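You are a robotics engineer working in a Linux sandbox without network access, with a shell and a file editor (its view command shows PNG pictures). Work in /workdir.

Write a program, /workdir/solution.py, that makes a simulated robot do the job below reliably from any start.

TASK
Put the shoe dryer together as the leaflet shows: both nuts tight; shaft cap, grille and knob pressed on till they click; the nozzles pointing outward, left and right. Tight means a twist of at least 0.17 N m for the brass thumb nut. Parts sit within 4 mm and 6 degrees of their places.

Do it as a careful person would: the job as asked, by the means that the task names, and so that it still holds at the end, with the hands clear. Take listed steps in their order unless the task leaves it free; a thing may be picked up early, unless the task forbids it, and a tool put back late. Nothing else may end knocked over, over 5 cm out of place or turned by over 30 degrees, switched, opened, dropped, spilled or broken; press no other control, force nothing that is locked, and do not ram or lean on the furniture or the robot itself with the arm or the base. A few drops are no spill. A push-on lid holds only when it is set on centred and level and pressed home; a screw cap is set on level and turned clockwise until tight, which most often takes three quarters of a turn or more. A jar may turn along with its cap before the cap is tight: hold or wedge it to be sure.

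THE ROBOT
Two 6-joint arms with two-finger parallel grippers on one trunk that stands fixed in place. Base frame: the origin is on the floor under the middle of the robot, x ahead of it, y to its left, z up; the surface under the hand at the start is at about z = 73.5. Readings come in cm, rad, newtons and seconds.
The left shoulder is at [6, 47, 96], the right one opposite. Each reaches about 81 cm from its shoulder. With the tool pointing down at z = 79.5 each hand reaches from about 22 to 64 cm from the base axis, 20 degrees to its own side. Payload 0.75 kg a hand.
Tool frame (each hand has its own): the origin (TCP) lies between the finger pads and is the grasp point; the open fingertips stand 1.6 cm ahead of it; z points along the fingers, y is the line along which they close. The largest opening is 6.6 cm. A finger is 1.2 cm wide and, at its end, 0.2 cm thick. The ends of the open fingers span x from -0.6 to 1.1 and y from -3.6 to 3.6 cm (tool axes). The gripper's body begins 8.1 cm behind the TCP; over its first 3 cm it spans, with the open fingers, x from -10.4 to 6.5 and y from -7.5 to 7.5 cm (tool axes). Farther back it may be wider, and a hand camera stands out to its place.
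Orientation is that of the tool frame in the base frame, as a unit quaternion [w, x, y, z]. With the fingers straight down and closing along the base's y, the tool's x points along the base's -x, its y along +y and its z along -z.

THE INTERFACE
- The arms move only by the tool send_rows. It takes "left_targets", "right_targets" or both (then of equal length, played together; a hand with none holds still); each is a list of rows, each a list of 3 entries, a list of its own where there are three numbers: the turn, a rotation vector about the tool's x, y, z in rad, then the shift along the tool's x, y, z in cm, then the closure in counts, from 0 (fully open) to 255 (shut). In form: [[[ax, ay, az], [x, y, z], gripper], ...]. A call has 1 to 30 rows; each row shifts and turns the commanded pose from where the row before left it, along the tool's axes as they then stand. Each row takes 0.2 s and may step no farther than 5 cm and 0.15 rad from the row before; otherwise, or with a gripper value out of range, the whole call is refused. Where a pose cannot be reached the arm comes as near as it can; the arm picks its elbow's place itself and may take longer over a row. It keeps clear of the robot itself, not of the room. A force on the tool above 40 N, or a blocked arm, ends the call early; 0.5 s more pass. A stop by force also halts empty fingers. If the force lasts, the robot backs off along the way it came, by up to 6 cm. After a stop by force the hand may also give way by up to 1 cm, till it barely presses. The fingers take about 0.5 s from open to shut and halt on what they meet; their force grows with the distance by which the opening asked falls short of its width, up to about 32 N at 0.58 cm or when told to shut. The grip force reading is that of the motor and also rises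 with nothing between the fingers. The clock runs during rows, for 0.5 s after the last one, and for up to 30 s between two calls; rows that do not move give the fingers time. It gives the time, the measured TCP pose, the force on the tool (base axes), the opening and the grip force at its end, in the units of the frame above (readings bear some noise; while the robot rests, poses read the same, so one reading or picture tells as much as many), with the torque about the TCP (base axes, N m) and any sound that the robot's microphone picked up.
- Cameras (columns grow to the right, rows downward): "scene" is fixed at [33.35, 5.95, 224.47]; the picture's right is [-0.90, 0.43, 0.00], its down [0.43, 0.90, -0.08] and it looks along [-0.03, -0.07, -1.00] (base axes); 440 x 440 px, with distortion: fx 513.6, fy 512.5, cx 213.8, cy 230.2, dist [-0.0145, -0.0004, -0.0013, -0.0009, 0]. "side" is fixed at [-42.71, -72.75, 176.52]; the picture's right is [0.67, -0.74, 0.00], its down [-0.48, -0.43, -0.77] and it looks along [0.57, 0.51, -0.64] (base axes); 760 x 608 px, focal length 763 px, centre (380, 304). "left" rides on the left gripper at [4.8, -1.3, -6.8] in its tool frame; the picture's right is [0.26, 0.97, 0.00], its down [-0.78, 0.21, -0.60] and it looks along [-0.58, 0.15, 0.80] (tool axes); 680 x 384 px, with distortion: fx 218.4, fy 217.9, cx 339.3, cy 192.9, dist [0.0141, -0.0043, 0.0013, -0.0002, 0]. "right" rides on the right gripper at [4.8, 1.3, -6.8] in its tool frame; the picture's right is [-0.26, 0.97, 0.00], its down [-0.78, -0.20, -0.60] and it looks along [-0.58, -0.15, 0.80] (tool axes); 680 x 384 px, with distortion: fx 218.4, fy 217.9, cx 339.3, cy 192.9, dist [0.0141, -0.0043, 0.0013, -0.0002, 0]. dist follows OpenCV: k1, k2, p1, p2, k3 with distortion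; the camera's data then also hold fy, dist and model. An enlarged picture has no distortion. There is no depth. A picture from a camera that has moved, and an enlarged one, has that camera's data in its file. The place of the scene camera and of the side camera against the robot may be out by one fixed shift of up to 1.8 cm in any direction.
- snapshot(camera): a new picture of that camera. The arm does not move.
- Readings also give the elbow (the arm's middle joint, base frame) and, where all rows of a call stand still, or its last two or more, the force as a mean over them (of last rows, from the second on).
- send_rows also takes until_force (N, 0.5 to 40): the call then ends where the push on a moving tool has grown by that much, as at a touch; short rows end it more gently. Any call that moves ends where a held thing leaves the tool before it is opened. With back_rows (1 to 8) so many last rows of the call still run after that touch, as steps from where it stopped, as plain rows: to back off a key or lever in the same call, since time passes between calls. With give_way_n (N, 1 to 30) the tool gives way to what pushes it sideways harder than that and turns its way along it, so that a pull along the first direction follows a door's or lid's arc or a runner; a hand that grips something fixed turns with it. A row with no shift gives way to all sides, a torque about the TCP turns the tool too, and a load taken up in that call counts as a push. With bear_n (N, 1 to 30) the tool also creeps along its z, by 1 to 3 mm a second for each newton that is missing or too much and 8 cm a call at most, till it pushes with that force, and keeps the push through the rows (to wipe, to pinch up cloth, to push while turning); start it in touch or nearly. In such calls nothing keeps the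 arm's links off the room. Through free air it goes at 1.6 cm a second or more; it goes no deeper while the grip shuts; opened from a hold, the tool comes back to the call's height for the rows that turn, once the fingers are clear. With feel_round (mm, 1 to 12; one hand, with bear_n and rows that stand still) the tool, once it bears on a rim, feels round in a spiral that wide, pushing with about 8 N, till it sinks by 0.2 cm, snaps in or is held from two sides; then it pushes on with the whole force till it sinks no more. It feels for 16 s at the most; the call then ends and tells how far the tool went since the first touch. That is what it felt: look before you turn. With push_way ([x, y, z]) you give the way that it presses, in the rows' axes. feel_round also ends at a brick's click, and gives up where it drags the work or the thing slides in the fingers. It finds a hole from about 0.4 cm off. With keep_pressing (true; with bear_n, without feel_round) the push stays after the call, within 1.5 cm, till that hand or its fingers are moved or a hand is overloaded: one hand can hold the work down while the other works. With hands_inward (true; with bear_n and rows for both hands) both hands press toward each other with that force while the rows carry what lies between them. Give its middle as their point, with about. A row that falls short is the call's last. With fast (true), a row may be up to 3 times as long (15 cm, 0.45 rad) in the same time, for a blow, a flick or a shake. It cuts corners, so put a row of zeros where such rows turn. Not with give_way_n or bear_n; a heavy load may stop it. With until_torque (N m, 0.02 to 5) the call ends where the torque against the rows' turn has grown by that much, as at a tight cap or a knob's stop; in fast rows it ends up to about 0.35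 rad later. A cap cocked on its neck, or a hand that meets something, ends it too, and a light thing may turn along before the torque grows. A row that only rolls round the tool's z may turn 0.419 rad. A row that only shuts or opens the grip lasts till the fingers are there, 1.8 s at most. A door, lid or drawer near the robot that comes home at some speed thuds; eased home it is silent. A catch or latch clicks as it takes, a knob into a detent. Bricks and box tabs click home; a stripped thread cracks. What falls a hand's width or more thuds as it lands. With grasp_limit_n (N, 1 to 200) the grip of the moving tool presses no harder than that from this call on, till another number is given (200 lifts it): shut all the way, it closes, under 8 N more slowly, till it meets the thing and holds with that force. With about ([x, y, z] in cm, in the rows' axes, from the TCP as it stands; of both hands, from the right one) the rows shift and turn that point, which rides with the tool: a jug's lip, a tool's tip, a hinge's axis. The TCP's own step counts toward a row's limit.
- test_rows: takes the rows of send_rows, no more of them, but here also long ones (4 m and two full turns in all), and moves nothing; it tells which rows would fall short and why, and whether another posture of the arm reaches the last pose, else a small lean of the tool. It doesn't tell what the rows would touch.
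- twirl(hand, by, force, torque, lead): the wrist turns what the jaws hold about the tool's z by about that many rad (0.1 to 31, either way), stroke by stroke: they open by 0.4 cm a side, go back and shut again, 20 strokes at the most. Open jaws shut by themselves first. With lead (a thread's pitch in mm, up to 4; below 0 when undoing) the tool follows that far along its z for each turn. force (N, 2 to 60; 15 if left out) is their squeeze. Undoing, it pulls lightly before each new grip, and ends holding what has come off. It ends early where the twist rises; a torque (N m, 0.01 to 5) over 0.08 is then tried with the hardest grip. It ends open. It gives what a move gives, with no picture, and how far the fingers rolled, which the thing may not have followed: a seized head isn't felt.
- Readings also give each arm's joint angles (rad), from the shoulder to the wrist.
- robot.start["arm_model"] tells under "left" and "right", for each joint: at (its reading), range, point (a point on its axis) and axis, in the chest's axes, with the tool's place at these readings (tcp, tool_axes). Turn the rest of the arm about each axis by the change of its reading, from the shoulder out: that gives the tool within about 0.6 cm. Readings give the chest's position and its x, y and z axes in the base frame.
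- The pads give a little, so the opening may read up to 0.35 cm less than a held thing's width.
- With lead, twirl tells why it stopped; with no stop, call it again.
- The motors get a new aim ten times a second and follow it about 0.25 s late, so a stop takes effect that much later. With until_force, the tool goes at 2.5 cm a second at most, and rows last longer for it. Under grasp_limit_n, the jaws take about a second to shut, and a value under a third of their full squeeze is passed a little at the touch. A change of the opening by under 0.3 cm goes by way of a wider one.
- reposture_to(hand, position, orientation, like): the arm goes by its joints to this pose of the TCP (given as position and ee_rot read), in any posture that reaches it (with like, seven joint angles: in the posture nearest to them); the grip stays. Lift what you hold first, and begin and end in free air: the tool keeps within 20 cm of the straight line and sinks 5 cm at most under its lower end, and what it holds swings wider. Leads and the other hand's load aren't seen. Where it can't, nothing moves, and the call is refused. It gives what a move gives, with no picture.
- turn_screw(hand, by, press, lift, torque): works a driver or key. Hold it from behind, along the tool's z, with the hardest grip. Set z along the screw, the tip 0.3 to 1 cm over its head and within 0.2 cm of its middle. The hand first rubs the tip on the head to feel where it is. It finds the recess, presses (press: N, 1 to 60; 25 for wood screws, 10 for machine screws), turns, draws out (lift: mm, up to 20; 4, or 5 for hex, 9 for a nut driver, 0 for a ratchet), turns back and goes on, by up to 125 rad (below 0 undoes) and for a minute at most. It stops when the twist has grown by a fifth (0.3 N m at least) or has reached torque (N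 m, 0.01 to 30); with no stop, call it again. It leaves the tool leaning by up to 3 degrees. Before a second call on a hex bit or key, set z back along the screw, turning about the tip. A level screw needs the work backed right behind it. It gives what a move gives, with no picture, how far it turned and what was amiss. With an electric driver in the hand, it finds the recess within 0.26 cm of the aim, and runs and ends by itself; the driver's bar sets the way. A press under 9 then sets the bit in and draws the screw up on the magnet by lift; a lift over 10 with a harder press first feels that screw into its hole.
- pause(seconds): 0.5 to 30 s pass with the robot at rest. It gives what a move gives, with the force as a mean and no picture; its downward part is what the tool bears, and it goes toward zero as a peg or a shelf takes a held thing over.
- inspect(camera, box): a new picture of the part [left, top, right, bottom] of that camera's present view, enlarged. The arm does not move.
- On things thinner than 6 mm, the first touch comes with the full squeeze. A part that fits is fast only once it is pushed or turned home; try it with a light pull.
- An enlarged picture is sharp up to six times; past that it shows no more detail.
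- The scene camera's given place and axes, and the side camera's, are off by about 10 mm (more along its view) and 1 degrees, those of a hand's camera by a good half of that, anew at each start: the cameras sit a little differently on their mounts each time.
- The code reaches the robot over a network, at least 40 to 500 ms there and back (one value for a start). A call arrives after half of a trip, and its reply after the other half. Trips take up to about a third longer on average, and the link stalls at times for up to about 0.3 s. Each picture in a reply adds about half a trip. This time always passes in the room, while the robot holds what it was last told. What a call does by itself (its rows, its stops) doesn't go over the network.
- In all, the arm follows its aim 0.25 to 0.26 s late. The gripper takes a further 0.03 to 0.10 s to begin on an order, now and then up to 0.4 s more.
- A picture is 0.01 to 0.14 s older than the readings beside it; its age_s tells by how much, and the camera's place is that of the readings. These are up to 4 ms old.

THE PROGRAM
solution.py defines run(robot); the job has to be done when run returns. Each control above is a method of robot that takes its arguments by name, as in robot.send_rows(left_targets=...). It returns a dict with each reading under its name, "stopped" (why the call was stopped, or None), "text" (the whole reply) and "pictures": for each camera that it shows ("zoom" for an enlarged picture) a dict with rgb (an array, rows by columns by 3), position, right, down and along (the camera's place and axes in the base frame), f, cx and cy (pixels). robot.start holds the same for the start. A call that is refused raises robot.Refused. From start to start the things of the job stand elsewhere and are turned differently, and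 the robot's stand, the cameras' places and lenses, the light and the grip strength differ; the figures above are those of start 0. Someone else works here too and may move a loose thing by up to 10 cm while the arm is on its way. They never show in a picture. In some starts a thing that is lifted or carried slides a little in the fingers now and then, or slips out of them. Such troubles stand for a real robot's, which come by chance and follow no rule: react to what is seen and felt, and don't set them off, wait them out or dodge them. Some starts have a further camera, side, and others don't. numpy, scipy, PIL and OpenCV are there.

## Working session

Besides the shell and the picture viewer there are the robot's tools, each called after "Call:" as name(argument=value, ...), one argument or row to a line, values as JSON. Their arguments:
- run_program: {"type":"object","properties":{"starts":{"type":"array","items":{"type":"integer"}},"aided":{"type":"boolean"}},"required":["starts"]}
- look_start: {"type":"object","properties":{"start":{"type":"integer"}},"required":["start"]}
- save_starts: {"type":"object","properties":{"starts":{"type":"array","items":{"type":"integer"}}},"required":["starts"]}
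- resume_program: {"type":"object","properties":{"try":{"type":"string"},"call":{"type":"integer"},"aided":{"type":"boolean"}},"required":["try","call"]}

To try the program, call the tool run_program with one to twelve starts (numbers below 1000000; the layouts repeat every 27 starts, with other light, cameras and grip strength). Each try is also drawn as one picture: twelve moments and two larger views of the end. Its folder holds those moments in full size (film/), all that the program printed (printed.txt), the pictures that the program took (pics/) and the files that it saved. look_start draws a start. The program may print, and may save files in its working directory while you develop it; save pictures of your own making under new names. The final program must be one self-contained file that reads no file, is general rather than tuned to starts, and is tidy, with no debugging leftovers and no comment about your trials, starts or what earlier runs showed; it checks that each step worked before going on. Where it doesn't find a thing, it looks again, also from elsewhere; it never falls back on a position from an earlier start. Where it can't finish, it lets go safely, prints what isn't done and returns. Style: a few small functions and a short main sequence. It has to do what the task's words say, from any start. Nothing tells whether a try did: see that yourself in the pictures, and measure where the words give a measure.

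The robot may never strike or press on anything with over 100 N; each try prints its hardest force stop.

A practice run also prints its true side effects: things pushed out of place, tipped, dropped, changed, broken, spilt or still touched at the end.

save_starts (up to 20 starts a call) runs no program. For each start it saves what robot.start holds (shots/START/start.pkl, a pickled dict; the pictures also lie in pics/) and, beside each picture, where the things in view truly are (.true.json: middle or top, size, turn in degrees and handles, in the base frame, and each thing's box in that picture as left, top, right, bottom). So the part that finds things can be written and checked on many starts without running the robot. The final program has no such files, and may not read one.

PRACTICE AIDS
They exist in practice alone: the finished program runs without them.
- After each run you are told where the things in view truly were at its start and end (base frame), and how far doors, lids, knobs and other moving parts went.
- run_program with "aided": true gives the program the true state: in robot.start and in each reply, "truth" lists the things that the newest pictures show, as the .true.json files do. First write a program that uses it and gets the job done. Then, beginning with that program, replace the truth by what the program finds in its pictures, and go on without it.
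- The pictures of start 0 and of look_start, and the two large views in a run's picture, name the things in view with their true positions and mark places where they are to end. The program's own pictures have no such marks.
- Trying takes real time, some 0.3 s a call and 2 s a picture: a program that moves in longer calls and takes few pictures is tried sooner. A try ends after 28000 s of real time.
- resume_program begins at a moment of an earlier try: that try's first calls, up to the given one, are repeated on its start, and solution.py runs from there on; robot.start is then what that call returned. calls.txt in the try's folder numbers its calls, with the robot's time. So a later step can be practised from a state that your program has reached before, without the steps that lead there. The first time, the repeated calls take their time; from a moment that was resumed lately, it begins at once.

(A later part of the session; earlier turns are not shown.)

```bash
cd /workdir && cat src/e_arm.py; sed -n 1,110p src/g_plan.py
```

```text
# ---------------------------------------------------------------- moving and looking

OPEN = 6.6
STIFFNESS = np.array([300, 320, 170, 65, 65, 65]) * 100
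STRIDE = np.array([3.5, 3.5, 4, 4, 4, 5.5]) * DEG


class Trouble(Exception):
    """A step that did not work out; lost is a thing whose place is no longer known."""

    def __init__(self, text, lost=None):
        super().__init__(text)
        self.lost = lost


def closure_for(width):
    return round(255 * float(np.clip(1 - width / OPEN, 0, 1)))


def steps_between(a, b, size):
    count = max(1, math.ceil(np.max(np.abs(b - a) / size)))
    return [a + (b - a) * k / count for k in range(1, count + 1)]


def line(start, end, spacing):
    step = offset(end, start)
    count = max(1, math.ceil(norm(step[:3]) / spacing), math.ceil(norm(step[3:]) / 0.14))
    return [nudged(start, step * k / count, start[:3, 3]) for k in range(1, count + 1)]


def zoom_box(view, middle, radius):
    """The part of a view that holds a ball, or None where enlarging gains little."""
    half = max(radius * view.f / max(view.local(middle)[2], 1), view.size[1] / 12) * view.size / view.size[1]
    if half[1] > 0.4 * view.size[1]:
        return None
    at = np.clip(view.pixels(middle), half, view.size - 1 - half)
    return [int(v) for v in np.round(np.r_[at - half, at + half])]


def fit_fingers(view, tool, width, reach):
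    """The tool's pose as its own camera shows it, within reach cm of where it should be."""
    shape, steps, view.blockers = finger_edges(width), np.arange(-reach, reach + 0.01, 0.1), []
    guesses = [guess for z in steps[::2] for guess in distinct(view.best_slides(shape, tool, (steps, steps, z), [0]), 2)]
    return max((refine(shape, [view], T, tool, doubt(0.6, 0.8)) for _, T in guesses), key=lambda fit: fit.score, default=Fit(tool))


class Arm:
    """One arm. Poses given to it and by it are true ones; joint angles are as read."""

    def __init__(self, robot, side, calibration, bench):
        self.robot, self.side, self.calibration, self.bench = robot, side, calibration, bench
        self.chain, self.lens = calibration.chains[side], robot.start["pictures"][side]
        self.lag, self.stiction = np.zeros(6), np.array([0.13, 1.2, 0.3, 0.15, 0.22, 0.15]) * DEG
        self.closure, self.load, self.held, self.match, self.balks, self.snapped = 0, None, None, 0.0, 0, False
        self.note(robot.start)

    def note(self, reply):
        self.reply = reply
        self.q = self.chain.joints(read_pose(reply, self.side))
        self.width = reply[self.side + "_grip_width"]
        self.force = np.array(reply[self.side + "_contact_force"])
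        self.twist = -np.dot(reply[self.side + "_moment"], self.chain.tool(self.q)[:3, 2])
        short = re.search(r"out of reach.*?row (\d+)", reply["text"])
        self.short_row = int(short[1]) if short else 0
        for sound in re.findall("snap|click|pop", " ".join(re.findall("heard:.*", reply["text"]))):
            self.snapped = sound != "pop"
            self.bench.hear(self.snapped, self.tool()[:3, 3])
        if self.load:
            self.load.T = self.tool() @ self.held

    def calm(self):
        """The upward force that is read now, as far as friction can account for it."""
        return min(self.force[2], 3)

    def tool(self, q=None):
        q = self.q if q is None else q
        return self.chain.tool(q + self.calibration.errors(self.side, q))

    def joints_for(self, T):
        q = self.chain.joints(T)
        return q - self.calibration.errors(self.side, q - self.calibration.errors(self.side, q))

    def send(self, aims, **options):
        """Send the commanded poses that follow the present one as rows. A row that is out of
        reach ends its call; the rest then goes on from where the arm has got to."""
        last = self.chain.tool(self.q + self.lag)
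        ahead = [T for a, b in zip([last] + aims, aims) for T in line(a, b, 4.5)]
        while ahead:
            path = line(last, ahead[0], 4.6) + ahead[1:]
            steps = [inv(a) @ b for a, b in zip([last] + path, path[:30])]
            if self.play_rows([[turn_of(S[:3, :3]).tolist(), S[:3, 3].tolist(), self.closure] for S in steps], **options):
                break
            last = self.chain.tool(self.q) if self.short_row else path[len(steps) - 1]
            ahead = min(path[self.short_row or len(steps):], ahead[1:], key=len)
        return self.reply["stopped"]

    def play_rows(self, rows, **options):
        self.note(self.robot.send_rows(**{self.side + "_targets": rows}, **options))
        if self.load and self.width < min(0.8 * GRIPS[self.load.kind].width - 0.45, 2.0):
            thing, self.load, self.lag = self.load, None, np.zeros(6)
            raise Trouble(f"the {thing.kind} is not in the fingers", thing)
        return self.reply["stopped"]

    def play(self, q):
        """How far each joint's aim has to lead before friction lets it follow."""
        lever = norm(self.chain.links(q)[1][:2] - self.chain.shoulder[:2])
        return self.stiction * (1, 0.23 + 0.0154 * lever, 1, 1, 1, 1)

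    def follow(self, path, **options):
        """Go through these joint angles, leading each joint by its play."""
        lag, last, run, aims = self.lag, self.q, np.zeros(6), [self.chain.tool(self.q + self.lag)]
        for q in path:
            run, play = np.where(run * (q - last) >= 0, run, 0) + q - last, self.play(q)
            lag = lag.clip(-play, play)
            lag = lag + (np.sign(run) * play - lag) * np.clip(abs(run) / (0.12 * DEG) - 0.3, 0, 1)
            aims.append(self.chain.tool(q + lag))
            last = q
        stopped = self.send(aims[1:], **options)
        if stopped and "row's line" not in self.reply["text"]:
            self.lag = np.zeros(6)
        elif stopped:
            way = unit(aims[-1][:3, 3] - aims[-2][:3, 3])
            here = self.chain.tool(self.q)[:3, 3]
            aim = min(aims[1:], key=lambda T: norm(T[:3, 3] - here))
            self.lag = self.chain.joints(shifted(aim, way * (way @ (here - aim[:3, 3])))) - self.q
        else:
            reversed_ = (abs(run) > 1.5 * DEG) & (self.lag * np.sign(run) < -0.6 * play)
            self.stiction += 0.15 * reversed_ * np.clip((last - self.q) * np.sign(run), -self.stiction, 0.5 * DEG)
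            self.lag = np.where(abs(run) > DEG, lag, np.clip(last + lag - self.q, -play, play))
        return stopped

    def lead(self, change):
        """Change the joints' aims by this much."""
        aim = self.q + self.lag + change
        self.lag = np.zeros(6) if self.send([self.chain.tool(aim)]) or self.short_row else aim - self.q

    def nudge(self, step, pivot):
        self.lead(self.joints_for(nudged(self.tool(), step, pivot)) - self.joints_for(self.tool()))

    def bear(self, force, point):
        """One step toward bearing on a point of the tool with this force and no other."""
        self.lead(0.7 * self.chain.levers(self.q, point) @ (self.force - force) / STIFFNESS)

    def relax(self):
        self.lead(-self.lag)

    def glide(self, T, spacing=2.0, **options):
        return self.follow([self.joints_for(P) for P in line(self.tool(), T, spacing)], **options)

    def swing(self, T):
        return self.follow(steps_between(self.q, self.joints_for(T), STRIDE))

    def pivoted(self, q, point, place):
        """These joint angles, with the wrist bent to bring a point of the tool over a place."""
        levers = self.chain.levers(q, point)[3:5, :2]
        return q + np.r_[0, 0, 0, np.linalg.solve(levers.T, (place - carry(self.tool(q), point))[:2]), 0]

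    def sweep(self, spin, point, place, **options):
        """Turn the last joint to this angle while the wrist keeps a point of the tool over a place."""
        path = steps_between(self.q, np.r_[self.q[:5], spin], 0.131)
        return self.follow([self.pivoted(q, point, place) for q in path], **options)

    def ease(self, T, force):
        """Go straight to T unless something holds the tool back; tell how far is left."""
        for _ in range(4):
            before = norm((T - self.tool())[:3, 3])
            stopped = self.glide(T, 0.5, until_force=force)
            left = norm((T - self.tool())[:3, 3])
            print("   ease", round(before, 2), "left", round(left, 2), self.force, str(stopped)[:40])  #dbg
            if left < 0.2 or stopped and before - left < 0.25:
                break
        return left

    def grip(self, width):
        self.closure = closure_for(width)
        self.play_rows([[[0, 0, 0], [0, 0, 0], self.closure]] * 2)

    def hulls(self, q):
        """Solids that stand for the hand and the arm."""
        elbow, wrist, tool = self.chain.links(q)
        hulls = [hull.moved(tool) for hull in finger_hulls(self.width, 0.5) + PALM_HULLS]
        for a, b in ((self.chain.shoulder, elbow), (elbow, wrist)):
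            hulls += rod(5, -4, norm(b - a) + 4).moved(pose(a, between(UP, b - a))).hulls
        return hulls

    def camera(self):
        return self.calibration.camera(self.side, self.q)

    def look(self, middle=None, radius=None, kind=View):
        """The hand camera's whole view, or the enlarged part round a ball."""
        height, width = self.lens["rgb"].shape[:2]
        box = None if middle is None else zoom_box(Lens(self.lens, self.camera()), middle, radius)
        picture = self.robot.inspect(camera=self.side, box=box or [0, 0, width, height])["pictures"]["zoom"]
        fingers = finger_hulls(self.width + 0.3 * bool(self.load), 0.1)
        return kind(picture, self.camera(), [hull.moved(self.tool()) for hull in fingers])

    def find_fingers(self, least):
        """Measure how the camera sits on the hand; tell whether the fingers showed well enough."""
        for radius, reach in (99, 2.6), (3.5, 0.0):
            view = self.look(carry(self.tool(), (0, 0, 1)), radius)
            fit = fit_fingers(view, self.tool(), self.width, reach)
            print(self.side, "fingers", round(fit.score, 2), offset(fit.T, self.tool(), (0, 0, 1.6))[:3])  #dbg
            if fit.score < least:
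                return False
            self.calibration.see_fingers(self.side, view, fit)
        return True


# ---------------------------------------------------------------- planning grips

Grip = collections.namedtuple("Grip", "width heights depth floor aside", defaults=[0.38])
GRIPS = {  # what is pinched: its width, the heights to pinch at, how far out on the pads, the tips' lowest height
    "fan": Grip(5.4, [1.0], 0.9, 0.2),
    "cap": Grip(1.4, [0.75], 1.15, 0.25),
    "filter": Grip(0.8, [4.1], 0.8, 3.0),
    "pot": Grip(4.0, [2.9], 0.6, 1.5),
    "lid": Grip(5.1, [0.2], 1.45, 0.0),
    "nut": Grip(2.38, [1.1], 0.85, 0.25, 0.3),
    "grille": Grip(5.6, [0.95], 1.25, 0.58),
    "knob": Grip(2.4, [0.95], 1.1, 0.42),
    "long tube": Grip(3.4, [10.3, 8.0, 5.0, 11.6], 0.6, 1.0),
    "short tube": Grip(3.4, [4.6, 2.6, 5.6], 0.6, 0.8),
    "nozzle": Grip(3.44, [1.6, 2.5], 0.7, 0.25),
}
SPOUT = pose((1.9, 0, 5.6), about_y(63 * DEG))
PADS, TIPS, LENS = np.array([(0.3, 0, 1.05), (0.385, 0, 1.6), (4.8, 0, -6.8)])
THREAD = 0.6
WALL, STUB = Grip(0.4, [5.0], 0.6, 3.0), Grip(2.6, [1.5], 0.8, 0.65)
ROUND = ("fan", "cap", "pot", "nut", "grille", "knob", "long tube", "short tube")
TIPPY = {"filter": 15, "nozzle": 6}
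SNAPPING = ("cap", "grille", "knob")
TOP_HEAVY = ("nozzle", "long tube", "short tube")
DOWNWARD = about_y(math.pi)


class Thing:
    """A thing on the bench; slot is where it has been fitted, fast whether it clicked or is tight."""

    def __init__(self, kind, T):
        self.kind, self.shape, self.T = kind, SHAPES[kind], T
        self.slot, self.fast, self.turned = None, False, 0.0

    def hulls(self, T=None):
        return [hull.moved(self.T if T is None else T) for hull in self.shape.hulls]

    def middle(self):
        return carry(self.T, self.shape.middle)


class Terrain:
    """A height map of the bench, widened by growing margins, and tool poses that led to trouble."""

    CELL, LOW, SIZE = 0.2, np.array([-4, -95]), np.array([520, 950])
    MARGINS = (0, 0.2, 0.4, 0.8, 1.2, 1.8, 2.6, 3.6)

    def __init__(self, ground, hulls, failed=()):
        top, self.failed = ground.copy(), failed
        for hull in hulls:
            (i0, j0), (i1, j1) = self.cells(hull.corners.min(0)), self.cells(hull.corners.max(0)) + 1
            xy = self.LOW + self.CELL * (np.stack(np.mgrid[i0:i1, j0:j1], -1) + 0.5)
            planes = hull.planes[hull.planes[:, 2] > 0.05]
            roof = (-(xy @ planes[:, :2].T + planes[:, 3] - 0.1 * norm(planes[:, :2], axis=1)) / planes[:, 2]).min(-1)
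            covered = np.zeros(roof.shape, np.uint8)
            cv2.fillConvexPoly(covered, cv2.convexHull((self.cells(hull.corners) - (i0, j0))[:, ::-1].astype(np.int32)), 1)
            np.maximum(top[i0:i1, j0:j1], np.minimum(roof, hull.corners[:, 2].max()) * covered, out=top[i0:i1, j0:j1])
        self.levels = [top]
        for k in range(1, round(self.MARGINS[-1] / self.CELL) + 1):
            top = cv2.dilate(top, cv2.getStructuringElement(cv2.MORPH_CROSS if k % 2 else cv2.MORPH_RECT, (3, 3)))
            if round(k * self.CELL, 1) in self.MARGINS:
                self.levels.append(top)

    @classmethod
    def cells(cls, points):
        return np.clip(((points[..., :2] - cls.LOW) / cls.CELL).astype(int), 0, cls.SIZE - 1)

    def clearance(self, points):
        """The level room round each set of points; below zero where one lies in something."""
        index, z = self.cells(points) @ (self.SIZE[1], 1), points[..., 2]
        room = np.full(points.shape[:-2], -1.0)
        for margin, level in zip(self.MARGINS, self.levels):
            room[(z > level.take(index)).all(-1)] = margin
        return room


def carry_all(poses, points):
    return points @ np.swapaxes(poses[..., :3, :3], -1, -2) + poses[..., None, :3, 3]


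def opening(kind, slack=None):
    return min(OPEN, GRIPS[kind].width + (slack or (0.7 if kind == "filter" else 1.1)))


def pinch(grip, place, yaw, lean):
    """The tool's pose whose pads meet at place, leaning about the line along which they close."""
    T = pose(place, about_z(yaw) @ about_y(lean) @ DOWNWARD) @ pose((-grip.aside, 0, -grip.depth))
    return shifted(T, UP * max(0, grip.floor - carry(T, hand_points(grip.width)[:12])[:, 2].min()))


@functools.cache
def grips_of(kind):
    """Tool poses in the thing's frame: one row for each way to hold it, one column for each
    turn of the thing that makes no difference."""
    grip, shape = GRIPS[kind], SHAPES[kind]
    leans = np.array([0, 7, 15, 22, 30, 37, 44, 50, 57, 65, 75, 90]) * DEG
    places, yaws, turns = [(0, 0, z) for z in grip.heights], [0], range(0, 360, 12)
    if kind == "nozzle":
        yaws, turns = np.arange(0, 360, 15) * DEG, [0]
    elif kind == "filter":
        turns = [0, 180]
    elif kind == "lid":
        places, yaws, turns = [(0, k * 4.93, grip.heights[0]) for k in (-1, 1)], [0, math.pi], [0]
    grips = [pinch(grip, place, yaw, lean) for place in places for yaw in yaws for lean in np.r_[leans, -leans[1:]]]
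    if kind == "nut":
        grips += [pose((0, 0, 1.56), DOWNWARD) @ pinch(grip, (0, 0, 0.45), 0, lean) for lean in np.r_[leans[:-1], -leans[1:-1]]]
    elif kind == "nozzle":
        grips += [pinch(grip, places[0], yaw, a * DEG) for yaw in yaws[::2] for a in range(110, 251, 20)]
```

```bash
cd /workdir && for s in 040_start354 040_start360 039_start324 036_start103; do echo == $s; awk '/^MOVE lid/,/^== done lid/' runs/$s/log.txt | grep -v "\[o\|travel\|track\|ease" | cut -c1-130 | awk '!/^      [0-9]/ || $0 ~ / -0\.[0-9]+ \[/' | head -60; done
```

```text
== 040_start354
MOVE lid left True 1.2 [52.74 23.23 75.81] [-0. -0. -1.] [41.4   3.93 79.7 ]
  housing 0.61 548 [-0.02  0.02 -0.09] [ 0.2   0.57 -0.04]
  at pick [-0.15  0.05  0.02]
  hold 0.64 453 2.51 [-0.07 -0.    0.07  0.34 -0.4   0.69]
  hold 0.73 455 2.51 [-0.03  0.01  0.02  0.09 -0.07  0.04]
  seat 0.61 87 [-0.    0.01 -0.  ] load off [-0.09  0.16  5.14  0.08 -0.98 -0.45]
  hold 0.74 455 2.51 [ 0.01 -0.01 -0.    0.04 -0.01  0.01]
  seat 0.67 48 [-0.26 -0.16  0.  ] load off [0.5  0.42 2.38 0.45 0.11 0.14]
      13 [ 0.07 -0.04] -0.02 [-4.4  3.7  2.4] [-0.3  -0.33  0.09] [0. 0.]
      14 [ 0.16 -0.09] -0.08 [-2.2  1.8  2.2] [-0.2  -0.2   0.09] [0. 0.]
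      15 [ 0.21 -0.13] -0.05 [ 0.6 -0.6  3.7] [ 0.01 -0.06  0.09] [0. 0.]
      16 [ 0.22 -0.17] -0.13 [ 3.1 -3.6  4.4] [ 0.12  0.07 -0.02] [0. 0.]
      17 [ 0.18 -0.04] -0.29 [ 3.3 -3.1  4.6] [ 0.12  0.06 -0.12] [0. 0.]
      18 [0.13 0.02] -0.5 [ 3.4 -3.5  4.5] [ 0.14 -0.05 -0.48] [0. 0.]
   lower [-0.   -0.    1.35] [ 3.4 -3.5  4.5]
   lower [-0.01  0.01  1.25] [1.4 0.6 5.1]
   lower [-0.03  0.02  1.17] [1.  0.4 6.2]
   press 6 1.15 [ 0.  -0.3  5.6] [ 0.01  1.84  0.23  0.22 -0.01  0.21]
   press 8 1.14 [ 1.3 -1.3  7. ] [-0.    1.99  0.4   0.26  0.11  0.22]
   press 10 1.06 [ 0.7 -1.1  6.7] [-0.01  2.07  0.48  0.21  0.21  0.06]
   press 12 0.77 [-0.3  0.4  9. ] [-0.06  2.09  0.84  0.36  0.31  0.23]
  hold 0.7 422 2.57 [-0.05  0.06 -1.07 -5.06  1.68  0.4 ]
   in 1.85 [-0.05  0.09  1.  ]
  hold 0.72 441 2.52 [ 0.02 -0.04  0.71  3.76 -1.16 -0.21]
  seat 0.51 87 [ 0.01  0.   -0.  ] load off [-0.25  0.07  3.79 -0.96 -0.79 -0.  ]
  hold 0.74 442 2.52 [-0.   -0.    0.01  0.11  0.    0.05]
  seat 0.71 47 [-0.21 -0.13  0.  ] load off [ 0.22  0.24  2.52  0.46 -0.15 -0.26]
      12 [ 0.02 -0.03] -0.02 [ 1.4 -0.7  1.5] [-0.14  0.52  0.28] [0. 0.]
      13 [ 0.04 -0.04] -0.02 [ 1.6 -0.3  4.2] [-0.04  0.65  0.29] [0. 0.]
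      14 [ 0.04 -0.05] -0.05 [ 1.1 -0.4  4.7] [0.07 0.66 0.29] [0.   0.08]
      15 [ 0.02 -0.02] -0.12 [ 2.8 -2.2  3.7] [0.18 0.68 0.29] [0.   0.12]
      16 [ 0.07 -0.03] -0.19 [ 2.7 -2.8  4.5] [0.29 0.8  0.18] [0.04 0.16]
      17 [-0.03  0.12] -0.39 [ 3.3 -3.8  5.1] [0.2  0.56 0.07] [0.04 0.2 ]
   lower [-0.   -0.    1.46] [ 3.3 -3.8  5.1]
   press 6 1.47 [ 1.1 -1.   0.8] [-0.03  0.91  0.67  0.05 -0.36 -0.56]
   press 8 1.4 [ 3.6 -3.9  3.7] [-0.07  1.36  0.9   0.3   0.34 -0.25]
   press 10 1.28 [ 2.6 -4.7  0.1] [-0.06  1.6   0.85  0.36  0.16 -0.41]
   press 12 0.81 [ 5.9 -6.4  1.6] [-0.03  2.    0.87  0.26  1.1   0.07]
  hold 0.7 424 2.55 [-0.06  0.02 -0.32 -1.44  1.32  0.47]
   in 1.12 [-0.04  0.03  1.  ]
  hold 0.71 443 2.53 [ 0.   -0.01  0.3   1.36 -0.09 -0.07]
  seat 0.54 82 [-0.05  0.04 -0.  ] load off [-0.06  0.13  4.78 -0.4  -2.42 -0.23]
  hold 0.71 444 2.53 [ 0.   -0.    0.01  0.09  0.    0.01]
  seat 0.71 46 [-0.22 -0.14  0.  ] load off [ 0.22  0.23  2.57  0.3   0.19 -0.16]
      7 [0.09 0.21] -0.08 [ 2.7 -0.9  0.6] [ 0.03 -0.04 -0.17] [0.04 0.2 ]
      8 [0.08 0.26] -0.19 [ 2.6 -1.9  0.4] [ 0.03 -0.05 -0.29] [0.04 0.2 ]
      9 [0.08 0.26] -0.24 [ 2.9 -1.4  0.4] [ 0.02  0.07 -0.29] [0.04 0.2 ]
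      10 [0.07 0.27] -0.25 [ 1.9 -1.4  1. ] [ 0.02  0.07 -0.29] [0.04 0.2 ]
      11 [0.07 0.26] -0.24 [ 2.4 -0.4 -0.2] [ 0.13  0.08 -0.29] [0.04 0.2 ]
      12 [0.07 0.26] -0.26 [ 1.4 -0.1 -1. ] [ 0.13  0.08 -0.29] [0.04 0.2 ]
      13 [0.06 0.26] -0.57 [0.1 0.9 0.4] [-0.09  0.05 -0.4 ] [0.04 0.2 ]
   lower [-0.   -0.    1.28] [0.1 0.9 0.4]
   lower [ 0.06 -0.09  0.72] [ 0.6  0.9 -0.2]
   lower [ 0.06 -0.11  0.51] [1.8 0.4 1.4]
   lower [ 0.07 -0.13  0.39] [1.5 0.  0.4]
   lower [ 0.09 -0.12  0.29] [ 1.3 -0.7 -1.4]
   lower [ 0.07 -0.15  0.11] [ 1.3 -0.3 -0.4]
   lower [ 0.08 -0.16  0.08] [1.  2.2 2.9]
  hold 0.69 433 2.53 [ 0.03 -0.02  0.03  0.17 -0.25 -0.07]
   in 0.06 [0. 0. 1.]
== 040_start360
MOVE lid left True 1.2 [48.3  21.97 75.81] [-0. -0. -1.] [32.73 -2.23 79.7 ]
  housing 0.64 218 [0.06 0.05 0.06] [ 0.35 -0.03 -0.1 ]
  at pick [-0.01  0.01  0.12]
  hold 0.66 283 2.52 [-0.14 -0.02 -0.03  0.13 -0.14 -0.23]
  hold 0.56 282 2.52 [ 0.01  0.01  0.01 -0.07  0.12 -0.03]
  seat 0.92 24 [0.25 0.01 0.  ] load off [-0.26  0.35  4.7   0.9  -1.04 -0.25]
  hold 0.6 281 2.52 [ 0.   -0.01  0.   -0.06  0.03 -0.02]
  seat 0.82 21 [0.27 0.01 0.  ] load off [0.16 0.34 2.31 0.88 0.13 0.51]
      9 [-0.03 -0.12] -0.04 [-0.2 -0.5  0.3] [-0.38 -0.2  -0.42] [0. 0.]
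      10 [-0.04 -0.14] -0.08 [ 1.4 -1.7  3. ] [-0.26 -0.2  -0.41] [0. 0.]
      11 [-0.04 -0.1 ] -0.1 [ 3.4 -3.1  2.3] [-0.26 -0.2  -0.4 ] [0. 0.]
      12 [-0.02 -0.09] -0.11 [ 2.2 -3.2  3.1] [-0.14 -0.2  -0.52] [0. 0.]
      13 [-0.04 -0.11] -0.18 [ 1.6 -3.6  3.8] [-0.03 -0.08 -0.39] [0. 0.]
      14 [-0.03 -0.1 ] -0.18 [ 2.5 -3.7  2.2] [-0.03 -0.08 -0.39] [0. 0.]
      15 [-0.04 -0.08] -0.27 [ 1.4 -3.3  4.2] [ 0.19 -0.09 -0.22] [0. 0.]
      16 [-0.05 -0.08] -0.27 [ 1.7 -3.9  3.1] [ 0.19 -0.1  -0.1 ] [0. 0.]
      17 [-0.04 -0.05] -0.29 [ 1.2 -4.7  4.9] [ 0.31 -0.1  -0.09] [0. 0.]
      18 [-0.05 -0.05] -0.3 [ 0.9 -5.4  4.6] [ 0.3  -0.11  0.03] [0.04 0.  ]
      19 [-0.05 -0.01] -0.31 [ 1.  -3.3  3.7] [ 0.3  -0.13  0.25] [ 0.12 -0.08]
      20 [0.04 0.05] -0.32 [-0.9 -1.3  2.9] [ 0.29 -0.15  0.39] [ 0.12 -0.08]
      21 [0.08 0.08] -0.32 [-2.4  1.2  1. ] [ 0.29 -0.16  0.37] [ 0.12 -0.08]
      22 [0.23 0.15] -0.33 [-3.2  1.9  2.5] [ 0.29 -0.17  0.14] [ 0.12 -0.08]
      23 [0.34 0.  ] -0.34 [-2.   4.6  4. ] [ 0.4  -0.12 -0.2 ] [ 0.12 -0.08]
      24 [ 0.37 -0.01] -0.34 [-2.   2.9  3.3] [ 0.41 -0.12 -0.33] [ 0.12 -0.08]
      25 [ 0.41 -0.03] -0.32 [-1.   3.2  3.3] [ 0.4   0.02 -0.56] [ 0.12 -0.08]
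      26 [ 0.38 -0.11] -0.34 [0.6 1.9 3.5] [ 0.55 -0.05 -1.02] [ 0.12 -0.08]
      27 [ 0.34 -0.15] -0.37 [ 2.  -1.3  4.6] [ 0.77  0.1  -1.11] [ 0.12 -0.08]
      28 [ 0.33 -0.17] -0.41 [ 1.7 -0.1  5.1] [ 0.65  0.09 -1.12] [ 0.12 -0.08]
      29 [ 0.24 -0.19] -0.55 [ 4.1 -3.   6. ] [ 0.72  0.57 -0.97] [ 0.12 -0.08]
   lower [-0.  -0.   1.3] [ 4.1 -3.   6. ]
   press 6 1.27 [1.4 0.2 1.4] [-0.31  0.93  0.8   0.03  0.23  0.51]
   press 8 1.22 [ 0.7 -2.8  6.9] [-0.21  1.35  1.32  0.24  0.73  0.39]
   press 10 1.2 [ 1.2 -2.7  7.5] [-0.25  1.51  1.33  0.21  0.65  0.41]
   press 12 1.12 [ 0.1 -0.6  5.8] [-0.24  1.73  1.33  0.17  0.98  0.3 ]
  hold 0.58 281 2.54 [-0.14 -0.06 -0.64  3.01  1.93 -0.93]
   in 1.76 [-0.    0.08  1.  ]
  hold 0.55 282 2.54 [-0.02  0.01  0.04 -0.17 -0.01 -0.04]
  seat 0.69 27 [-0.01 -0.01 -0.  ] load off [ 0.71 -0.49  4.87 -4.65 -0.59  1.56]
  hold 0.56 282 2.54 [ 0.01  0.   -0.   -0.02 -0.    0.03]
  seat 0.91 22 [0.03 0.   0.  ] load off [-0.03 -0.01  3.   -0.39 -0.08  0.07]
      8 [ 0.18 -0.14] -0.03 [ 1.  -1.6  2.6] [0.28 0.09 0.15] [ 0.12 -0.08]
      9 [ 0.18 -0.18] -0.02 [ 0.5 -1.5  6.3] [0.5  0.23 0.18] [ 0.12 -0.08]
      10 [ 0.17 -0.18] -0.05 [ 1.9 -4.4  4.1] [0.62 0.23 0.2 ] [0.08 0.  ]
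      11 [ 0.16 -0.03] -0.09 [ 3.1 -6.   4.4] [ 0.5   0.36 -0.13] [0.08 0.  ]
      12 [0.12 0.15] -0.05 [ 2.3 -5.   4. ] [ 0.63  0.38 -0.35] [-0.08  0.12]
      13 [0.11 0.16] -0.07 [ 3.1 -3.6  4.6] [ 0.63  0.38 -0.34] [-0.12  0.12]
      14 [0.1  0.17] -0.07 [ 4.  -3.7  4.5] [ 0.62  0.51 -0.45] [-0.12  0.12]
      15 [-0.    0.26] -0.1 [ 4.2 -5.2  4.2] [ 0.76  0.55 -0.89] [-0.12  0.12]
      16 [-0.02  0.27] -0.1 [ 2.7 -4.2  4.2] [ 0.76  0.55 -0.89] [-0.16  0.12]
      17 [-0.03  0.29] -0.12 [ 2.8 -0.8  2.6] [ 0.65  0.55 -0.89] [-0.16  0.12]
      18 [-0.11  0.25] -0.1 [1.4 1.1 3. ] [ 0.65  0.56 -0.9 ] [-0.16  0.12]
      19 [-0.23  0.21] -0.11 [-0.4  3.4  1.2] [ 0.39  0.78 -0.66] [-0.16  0.12]
      20 [-0.39  0.2 ] -0.09 [-1.8  3.2  0.4] [ 0.18  0.64 -0.46] [-0.16  0.12]
      21 [-0.41  0.07] -0.11 [-1.9  5.   0.5] [ 0.17  0.62 -0.11] [-0.16  0.12]
      22 [-0.39  0.01] -0.12 [-2.4  4.7  2.7] [ 0.16  0.62 -0.01] [-0.16  0.12]
      23 [-0.26  0.02] -0.47 [-0.7  1.  -0.3] [0.04 0.55 0.24] [-0.16  0.12]
   lower [-0.   -0.    1.38] [-0.7  1.  -0.3]
   lower [ 0.02 -0.07  0.98] [ 0.3  0.7 -0.8]
   lower [ 0.03 -0.1   0.48] [-0.7  1.3 -1.5]
   lower [ 0.02 -0.18  0.36] [-0.6 -0.3 -0.6]
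== 039_start324
MOVE lid left True 0.8 [51.94 37.23 75.8 ] [-0. -0. -1.] [34.55 -3.18 79.7 ]
  housing 0.53 219 [ 0.1  -0.28 -0.08] [-0.91 -0.57 -1.03]
  at pick [-0.12  0.13 -0.03]
  hold 0.59 213 2.49 [-0.12  0.06 -0.02 -0.05 -0.46  0.19]
  hold 0.56 213 2.49 [ 0.   -0.   -0.    0.01  0.07  0.02]
  seat 0.0 0 [0. 0. 0.] load off [-0.12  0.56  4.17  1.   -0.34 -0.01]
  hold 0.56 213 2.49 [-0.   -0.    0.   -0.02  0.06 -0.03]
  seat 0.0 0 [0. 0. 0.] load off [ 0.08  0.06  2.4   0.68 -0.11 -0.08]
      4 [ 0.03 -0.07] -0.03 [ 1.3 -1.8 -0.9] [-0.23 -0.19  0.13] [0. 0.]
      5 [ 0.03 -0.07] -0.06 [ 0.4 -1.7 -0.4] [-0.23 -0.19  0.13] [0. 0.]
      6 [ 0.02 -0.13] -0.08 [ 2.  -0.9  2.1] [ 0.01 -0.1   0.26] [0. 0.]
      7 [ 0.04 -0.11] -0.19 [ 2.3 -3.   4.3] [ 0.13 -0.12  0.16] [0. 0.]
      8 [ 0.03 -0.1 ] -0.22 [ 1.3 -2.3  3.8] [ 0.24 -0.14  0.17] [0.   0.04]
      9 [ 0.01 -0.09] -0.26 [ 3.4 -3.7  4.5] [ 0.36 -0.15  0.06] [0.   0.08]
      10 [-0.05  0.02] -0.51 [ 3.1 -5.4  3.5] [ 0.23 -0.38 -0.04] [-0.04  0.12]
   lower [-0.   -0.    1.34] [ 3.1 -5.4  3.5]
   press 6 1.35 [ 0.7 -1.   0.8] [-0.16  0.26  0.83  0.58 -0.01 -0.95]
   press 8 1.24 [ 0.2 -1.8  6.3] [-0.18  0.79  1.06  0.93  0.44 -0.72]
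   press 10 1.16 [ 1.5 -4.3  6.1] [-0.2   0.93  1.31  0.9   0.38 -0.45]
   press 12 1.05 [-1.  -0.6  5.2] [-0.22  1.3   1.21  0.86  0.41 -0.53]
  hold 0.39 202 2.56 [-0.07  0.   -0.31  1.9  -1.68  0.2 ]
   in 1.35 [-0.02  0.05  1.  ]
  hold 0.54 194 2.53 [ 0.07 -0.04 -0.33  1.19 -0.05 -0.01]
  seat 0.0 0 [0. 0. 0.] load off [ 0.16 -0.1   5.37 -3.94 -1.2   0.23]
  hold 0.54 194 2.53 [ 0.01  0.   -0.    0.01  0.05  0.02]
  seat 0.0 0 [0. 0. 0.] load off [ 0.1   0.18  2.56 -0.04 -0.02 -0.11]
      5 [-0.14  0.2 ] -0.13 [ 1.5 -2.1 -0.6] [-0.31 -0.17  0.04] [-0.04  0.12]
      6 [-0.16  0.2 ] -0.16 [-0.7  1.  -0.8] [-0.31 -0.17  0.04] [-0.04  0.12]
      7 [-0.15  0.19] -0.17 [-0.6  1.7 -0.1] [-0.31 -0.17  0.04] [-0.04  0.12]
      8 [-0.17  0.19] -0.18 [-2.3  3.4 -1.3] [-0.31 -0.18  0.15] [-0.04  0.12]
      9 [-0.18  0.18] -0.51 [-3.6  4.3 -1.1] [-0.43 -0.29  0.16] [-0.04  0.12]
   lower [-0.   -0.    1.34] [-3.6  4.3 -1.1]
   lower [0.19 0.02 0.87] [-2.5  4.3  0.6]
   lower [0.23 0.04 0.75] [-1.4  5.8  2. ]
   lower [0.26 0.05 0.47] [-2.2  5.8  3.1]
   lower [0.24 0.03 0.33] [-1.3  4.1  1.6]
   lower [0.24 0.01 0.26] [-1.1  6.   2.9]
   lower [0.26 0.04 0.13] [0.7 5.6 4.1]
  hold 0.54 196 2.53 [ 0.08  0.01  0.03 -0.17 -1.13  0.45]
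   in 0.11 [-0.02 -0.    1.  ]
  FINAL lid False [ 0.04  0.28 -0.09 -0.11 -0.09 -0.25]
== done lid call 464 cpu 40 wall 457
== 036_start103
MOVE lid left True 2.0 [47.26  7.85 75.89] [ 0.16 -0.06 -0.98] [41.18 -8.88 79.7 ]
  housing 0.55 536 [ 0.13  0.08 -0.16] [-0.1  -0.39  0.17]
  at pick [ 0.18  0.04 -0.04]
  hold 0.52 429 2.5 [ 0.1   0.08  0.07  0.   -0.4   0.14]
  hold 0.65 453 2.54 [-0.06 -0.05  0.65  2.06 -0.28  0.42]
  seat 0.56 90 [-0.02  0.04 -0.  ] load off [-0.37 -0.27  3.89  1.18  1.94 -1.43]
  hold 0.66 453 2.54 [-0.    0.    0.    0.01 -0.01  0.01]
  seat 0.53 40 [-0.03  0.08 -0.  ] load off [ 0.26  0.3   2.53  0.3  -0.16  0.46]
      20 [ 0.03 -0.08] -0.02 [-3.4  6.2 -1.9] [ 0.59  0.7  -0.34] [0. 0.]
      21 [ 0.05 -0.13] -0.01 [-0.8  0.6 -0.1] [ 0.69  0.76 -0.34] [0. 0.]
      22 [ 0.08 -0.19] -0.02 [ 0.5 -0.4  0.4] [ 0.88  0.88 -0.35] [0. 0.]
      23 [ 0.06 -0.16] -0.23 [ 0.2 -2.6  3.1] [ 0.89  0.89 -0.08] [0. 0.]
      24 [ 0.03 -0.16] -0.26 [-0.4 -0.4  0.7] [ 0.95  0.79 -0.07] [0. 0.]
      25 [-0.11  0.05] -0.52 [-0.8  1.1 -0.3] [ 0.43  0.32 -0.19] [0. 0.]
   lower [-0.   -0.    1.33] [-0.8  1.1 -0.3]
   lower [-0.02 -0.01  1.19] [ 0.7 -1.9 -0.9]
   lower [-0.01 -0.03  0.96] [ 0.5 -1.7  0. ]
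   lower [ 0.02 -0.07  0.62] [-0.6 -0.5 -0.2]
   lower [-0.02 -0.02  0.31] [ 0.5 -2.3  0.2]
   lower [-0.02  0.01  0.19] [0.3 2.  3.4]
  hold 0.65 436 2.53 [ 0.01  0.03 -0.19 -0.92  0.49 -0.  ]
   in 0.38 [-0.03  0.01  1.  ]
  FINAL lid False [-0.14  0.27 -0.19 -0.1   0.37  0.11]
== done lid call 398 cpu 41 wall 490
```

```bash
cd /workdir && sed -n 110,190p src/g_plan.py; grep -n "lid" src/b_models.py
```

```text
        grips += [pinch(grip, places[0], yaw, a * DEG) for yaw in yaws[::2] for a in range(110, 251, 20)]
        grips += [SPOUT @ pinch(grip._replace(floor=-9), (0, 0, 0), yaw, a * DEG) for yaw in yaws for a in range(-135, 136, 15)
                  if abs(a) > 25 or math.sin(yaw) ** 2 < 0.1]
    skin = np.r_[hand_points(opening(kind, 1.8))[:48], hand_points(grip.width + 0.3)[48:]]
    if kind == "lid":
        grips += [pinch(STUB, (x, y, STUB.heights[0]), math.atan2(y, x) + k * math.pi / 2, lean * DEG)
                  for x, y in SPIGOTS for k in (-1, 1) for lean in range(-50, 51, 10)]
    else:
        grips = [G for G in grips if min(hull.gap(carry(G, skin)).min() for hull in shape.hulls) > 0.15
                 and carry(inv(G), shape.corners)[:, 2].min() > -6]
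    return np.array([[flat(0, 0, 0, a * DEG) @ G for a in turns] for G in grips])


@functools.cache
def drawbacks(kind):
    """A cost for grips that hold less surely, or that spoil the hand camera's view."""
    grips, shape = grips_of(kind), SHAPES[kind]
    if kind == "lid":
        return 2.0 * (abs(grips[..., 0, 3]) < 5)
    if "tube" in kind:
        to_lens = np.min([hull.gap(carry_all(grips, LENS[None]))[..., 0] for hull in shape.hulls], 0)
        foot = inv(grips)[..., :3, 3] - LENS
        return 0.8 * (4.6 - to_lens).clip(0) ** 2 + 9 * np.arctan2(foot[..., 0], foot[..., 2]).clip(0, 0.25)
    if kind != "nozzle":
        return 6 * (kind == "filter") * (grips[..., 2, 0] + 0.26).clip(0, 0.5)
    to_lens = norm(carry_all(inv(grips), shape.corners) - LENS, axis=-1).min(-1)
    fingers = carry_all(grips, hand_points(GRIPS[kind].width)[48:])
    to_fingers = np.min([hull.gap(fingers).min(-1) for hull in shape.hulls], 0)
    by_spout = carry_all(grips, PADS[None])[..., 0, 2] > 4.5
    return by_spout * (3 + 4 * abs(grips[..., 2, 1])) + (4.2 - to_lens).clip(0, 2) + 1.0 * (to_fingers < 0.22)


@functools.cache
def seating_costs(kind):
    """A cost for leaning grips, and for those from which a nozzle hides its seat from the camera."""
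    grips = grips_of(kind)[:, 0]
    slant = np.arccos(unit(carry_all(grips, LENS[None]))[:, 0, 2])
    return np.arccos(-grips[:, 2, 2].clip(-1, 1)) + 3 * (kind == "nozzle") * (1 - slant / (28 * DEG)).clip(0)


def rests_of(kind):
    """Attitudes in which a thing can be set down."""
    turns = [flat(0, 0, 0, a * DEG) for a in range(0, 360, 45)]
    downs = FALLEN[kind][:2] if kind in ("nozzle", "nut") else []
    return turns[:1 if kind in ROUND else None] + [T @ tipped(down) for T in turns for down in downs]


def backed(T, distance):
    return T @ pose((0, 0, -distance))


def crowding(tools, terrain, width):
    """A cost for the hand's nearness to things; infinite where it is blocked, or its way out is."""
    skin = hand_points(width)
    points = carry_all(tools, np.r_[skin, skin[skin[:, 2] < -14][::2] - (0, 0, 6)])
    points[..., 24:, 2] -= 0.4
    room = terrain.clearance(points)
    return np.where(room < 0.2, np.inf, 1.5 / (room + 0.1).clip(0.1))


def efforts(chain, tools, terrain, width):
    """What it costs to go to these tool poses; infinite where they are out of reach or blocked."""
    cost = chain.strain(tools) + 2.5 * (1 + tools[..., 2, 2]).clip(0) ** 0.5
    some = np.isfinite(cost)
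    near = tools[some]
    cost[some] += 0.4 * (chain.strain(raised(near, 3)).clip(0, 9) + chain.strain(backed(near, 5)).clip(0, 9))
    if terrain is not None:
        cost[some] += np.where(terrain.clearance(chain.forearm(near)) < 2.6, np.inf, crowding(near, terrain, width))
        for T in terrain.failed:
            unlike = ((near - T) ** 2)[:, :3, :3].sum((1, 2))
            cost[some] += 4 * np.exp(-unlike / 0.3) * (norm((near - T)[:, :3, 3], axis=1) < 7)
    return cost


def best_turns(chain, kind, T, terrain, extra=0):
    """For each grip of a thing at T: its least cost and the tool's pose for that."""
    tools = T @ grips_of(kind)
    cost = efforts(chain, tools, terrain, opening(kind)) + extra + drawbacks(kind)
    return cost.min(1), tools[np.arange(len(tools)), cost.argmin(1)]
13:         "lid": circle(0.435, 0.4, -1).at((*TIMER, 0)), "nut": circle(0.32, 1.56, -1, 30),
15:PLATFORM = solid((-20, 17.5), (-61, 61), (76.8, 84.2)) + rod(9, 84.2, 100).at((6, 47, 0), (6, -47, 0))
28:    shape = rectangle(13.35, 7.45, 0.1, -1, 0.9, 0.5) + solid((-13.2, 13.2), (-7.2, 7.2), (0, 0.4))
30:        shape += solid((-13.0, 13.0), (k * 7.1, k * 7.5), (0.2, 5.85))
31:        shape += solid((k * 13.1, k * 13.5), (-7.0, 7.0), (0.2, 5.85))
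45:    guide = path(at_height(corners, 3.4), 1) + solid((-0.75, 0.75), (2.75, 3.55), (0.4, 3.3))
54:def lid_shape():
56:    return (solid((-13.5, 13.5), (-7.5, 7.5), (0, 0.4)) + rectangle(13.5, 7.5, 0.4, 1, 0, 0.4)
58:            + MARKS["lid"] + spigot.at(*at_height(SPIGOTS, 0)))
67:    half = window.at((0, 0, 0), (-3, 0, 0)) + face + end + solid((2.8, 3.2), (-0.4, 0.4), (0, 4.8))
68:    return (half.at((0, 0, 0, 0), (0, 0, 0, math.pi)) + solid((-3.2, 3.2), (-0.28, 0.28), (0, 4.8))
69:            + solid((-3.2, 3.2), (-0.4, 0.4), (4.38, 4.8)))
93:    "closed housing": box_shape() + pins_shape() + lid_shape().at((0, 0, RIM)),
94:    "lid": lid_shape(),
126:PALM_HULLS = [solid(*spans).hulls[0] for spans in PALM]
```

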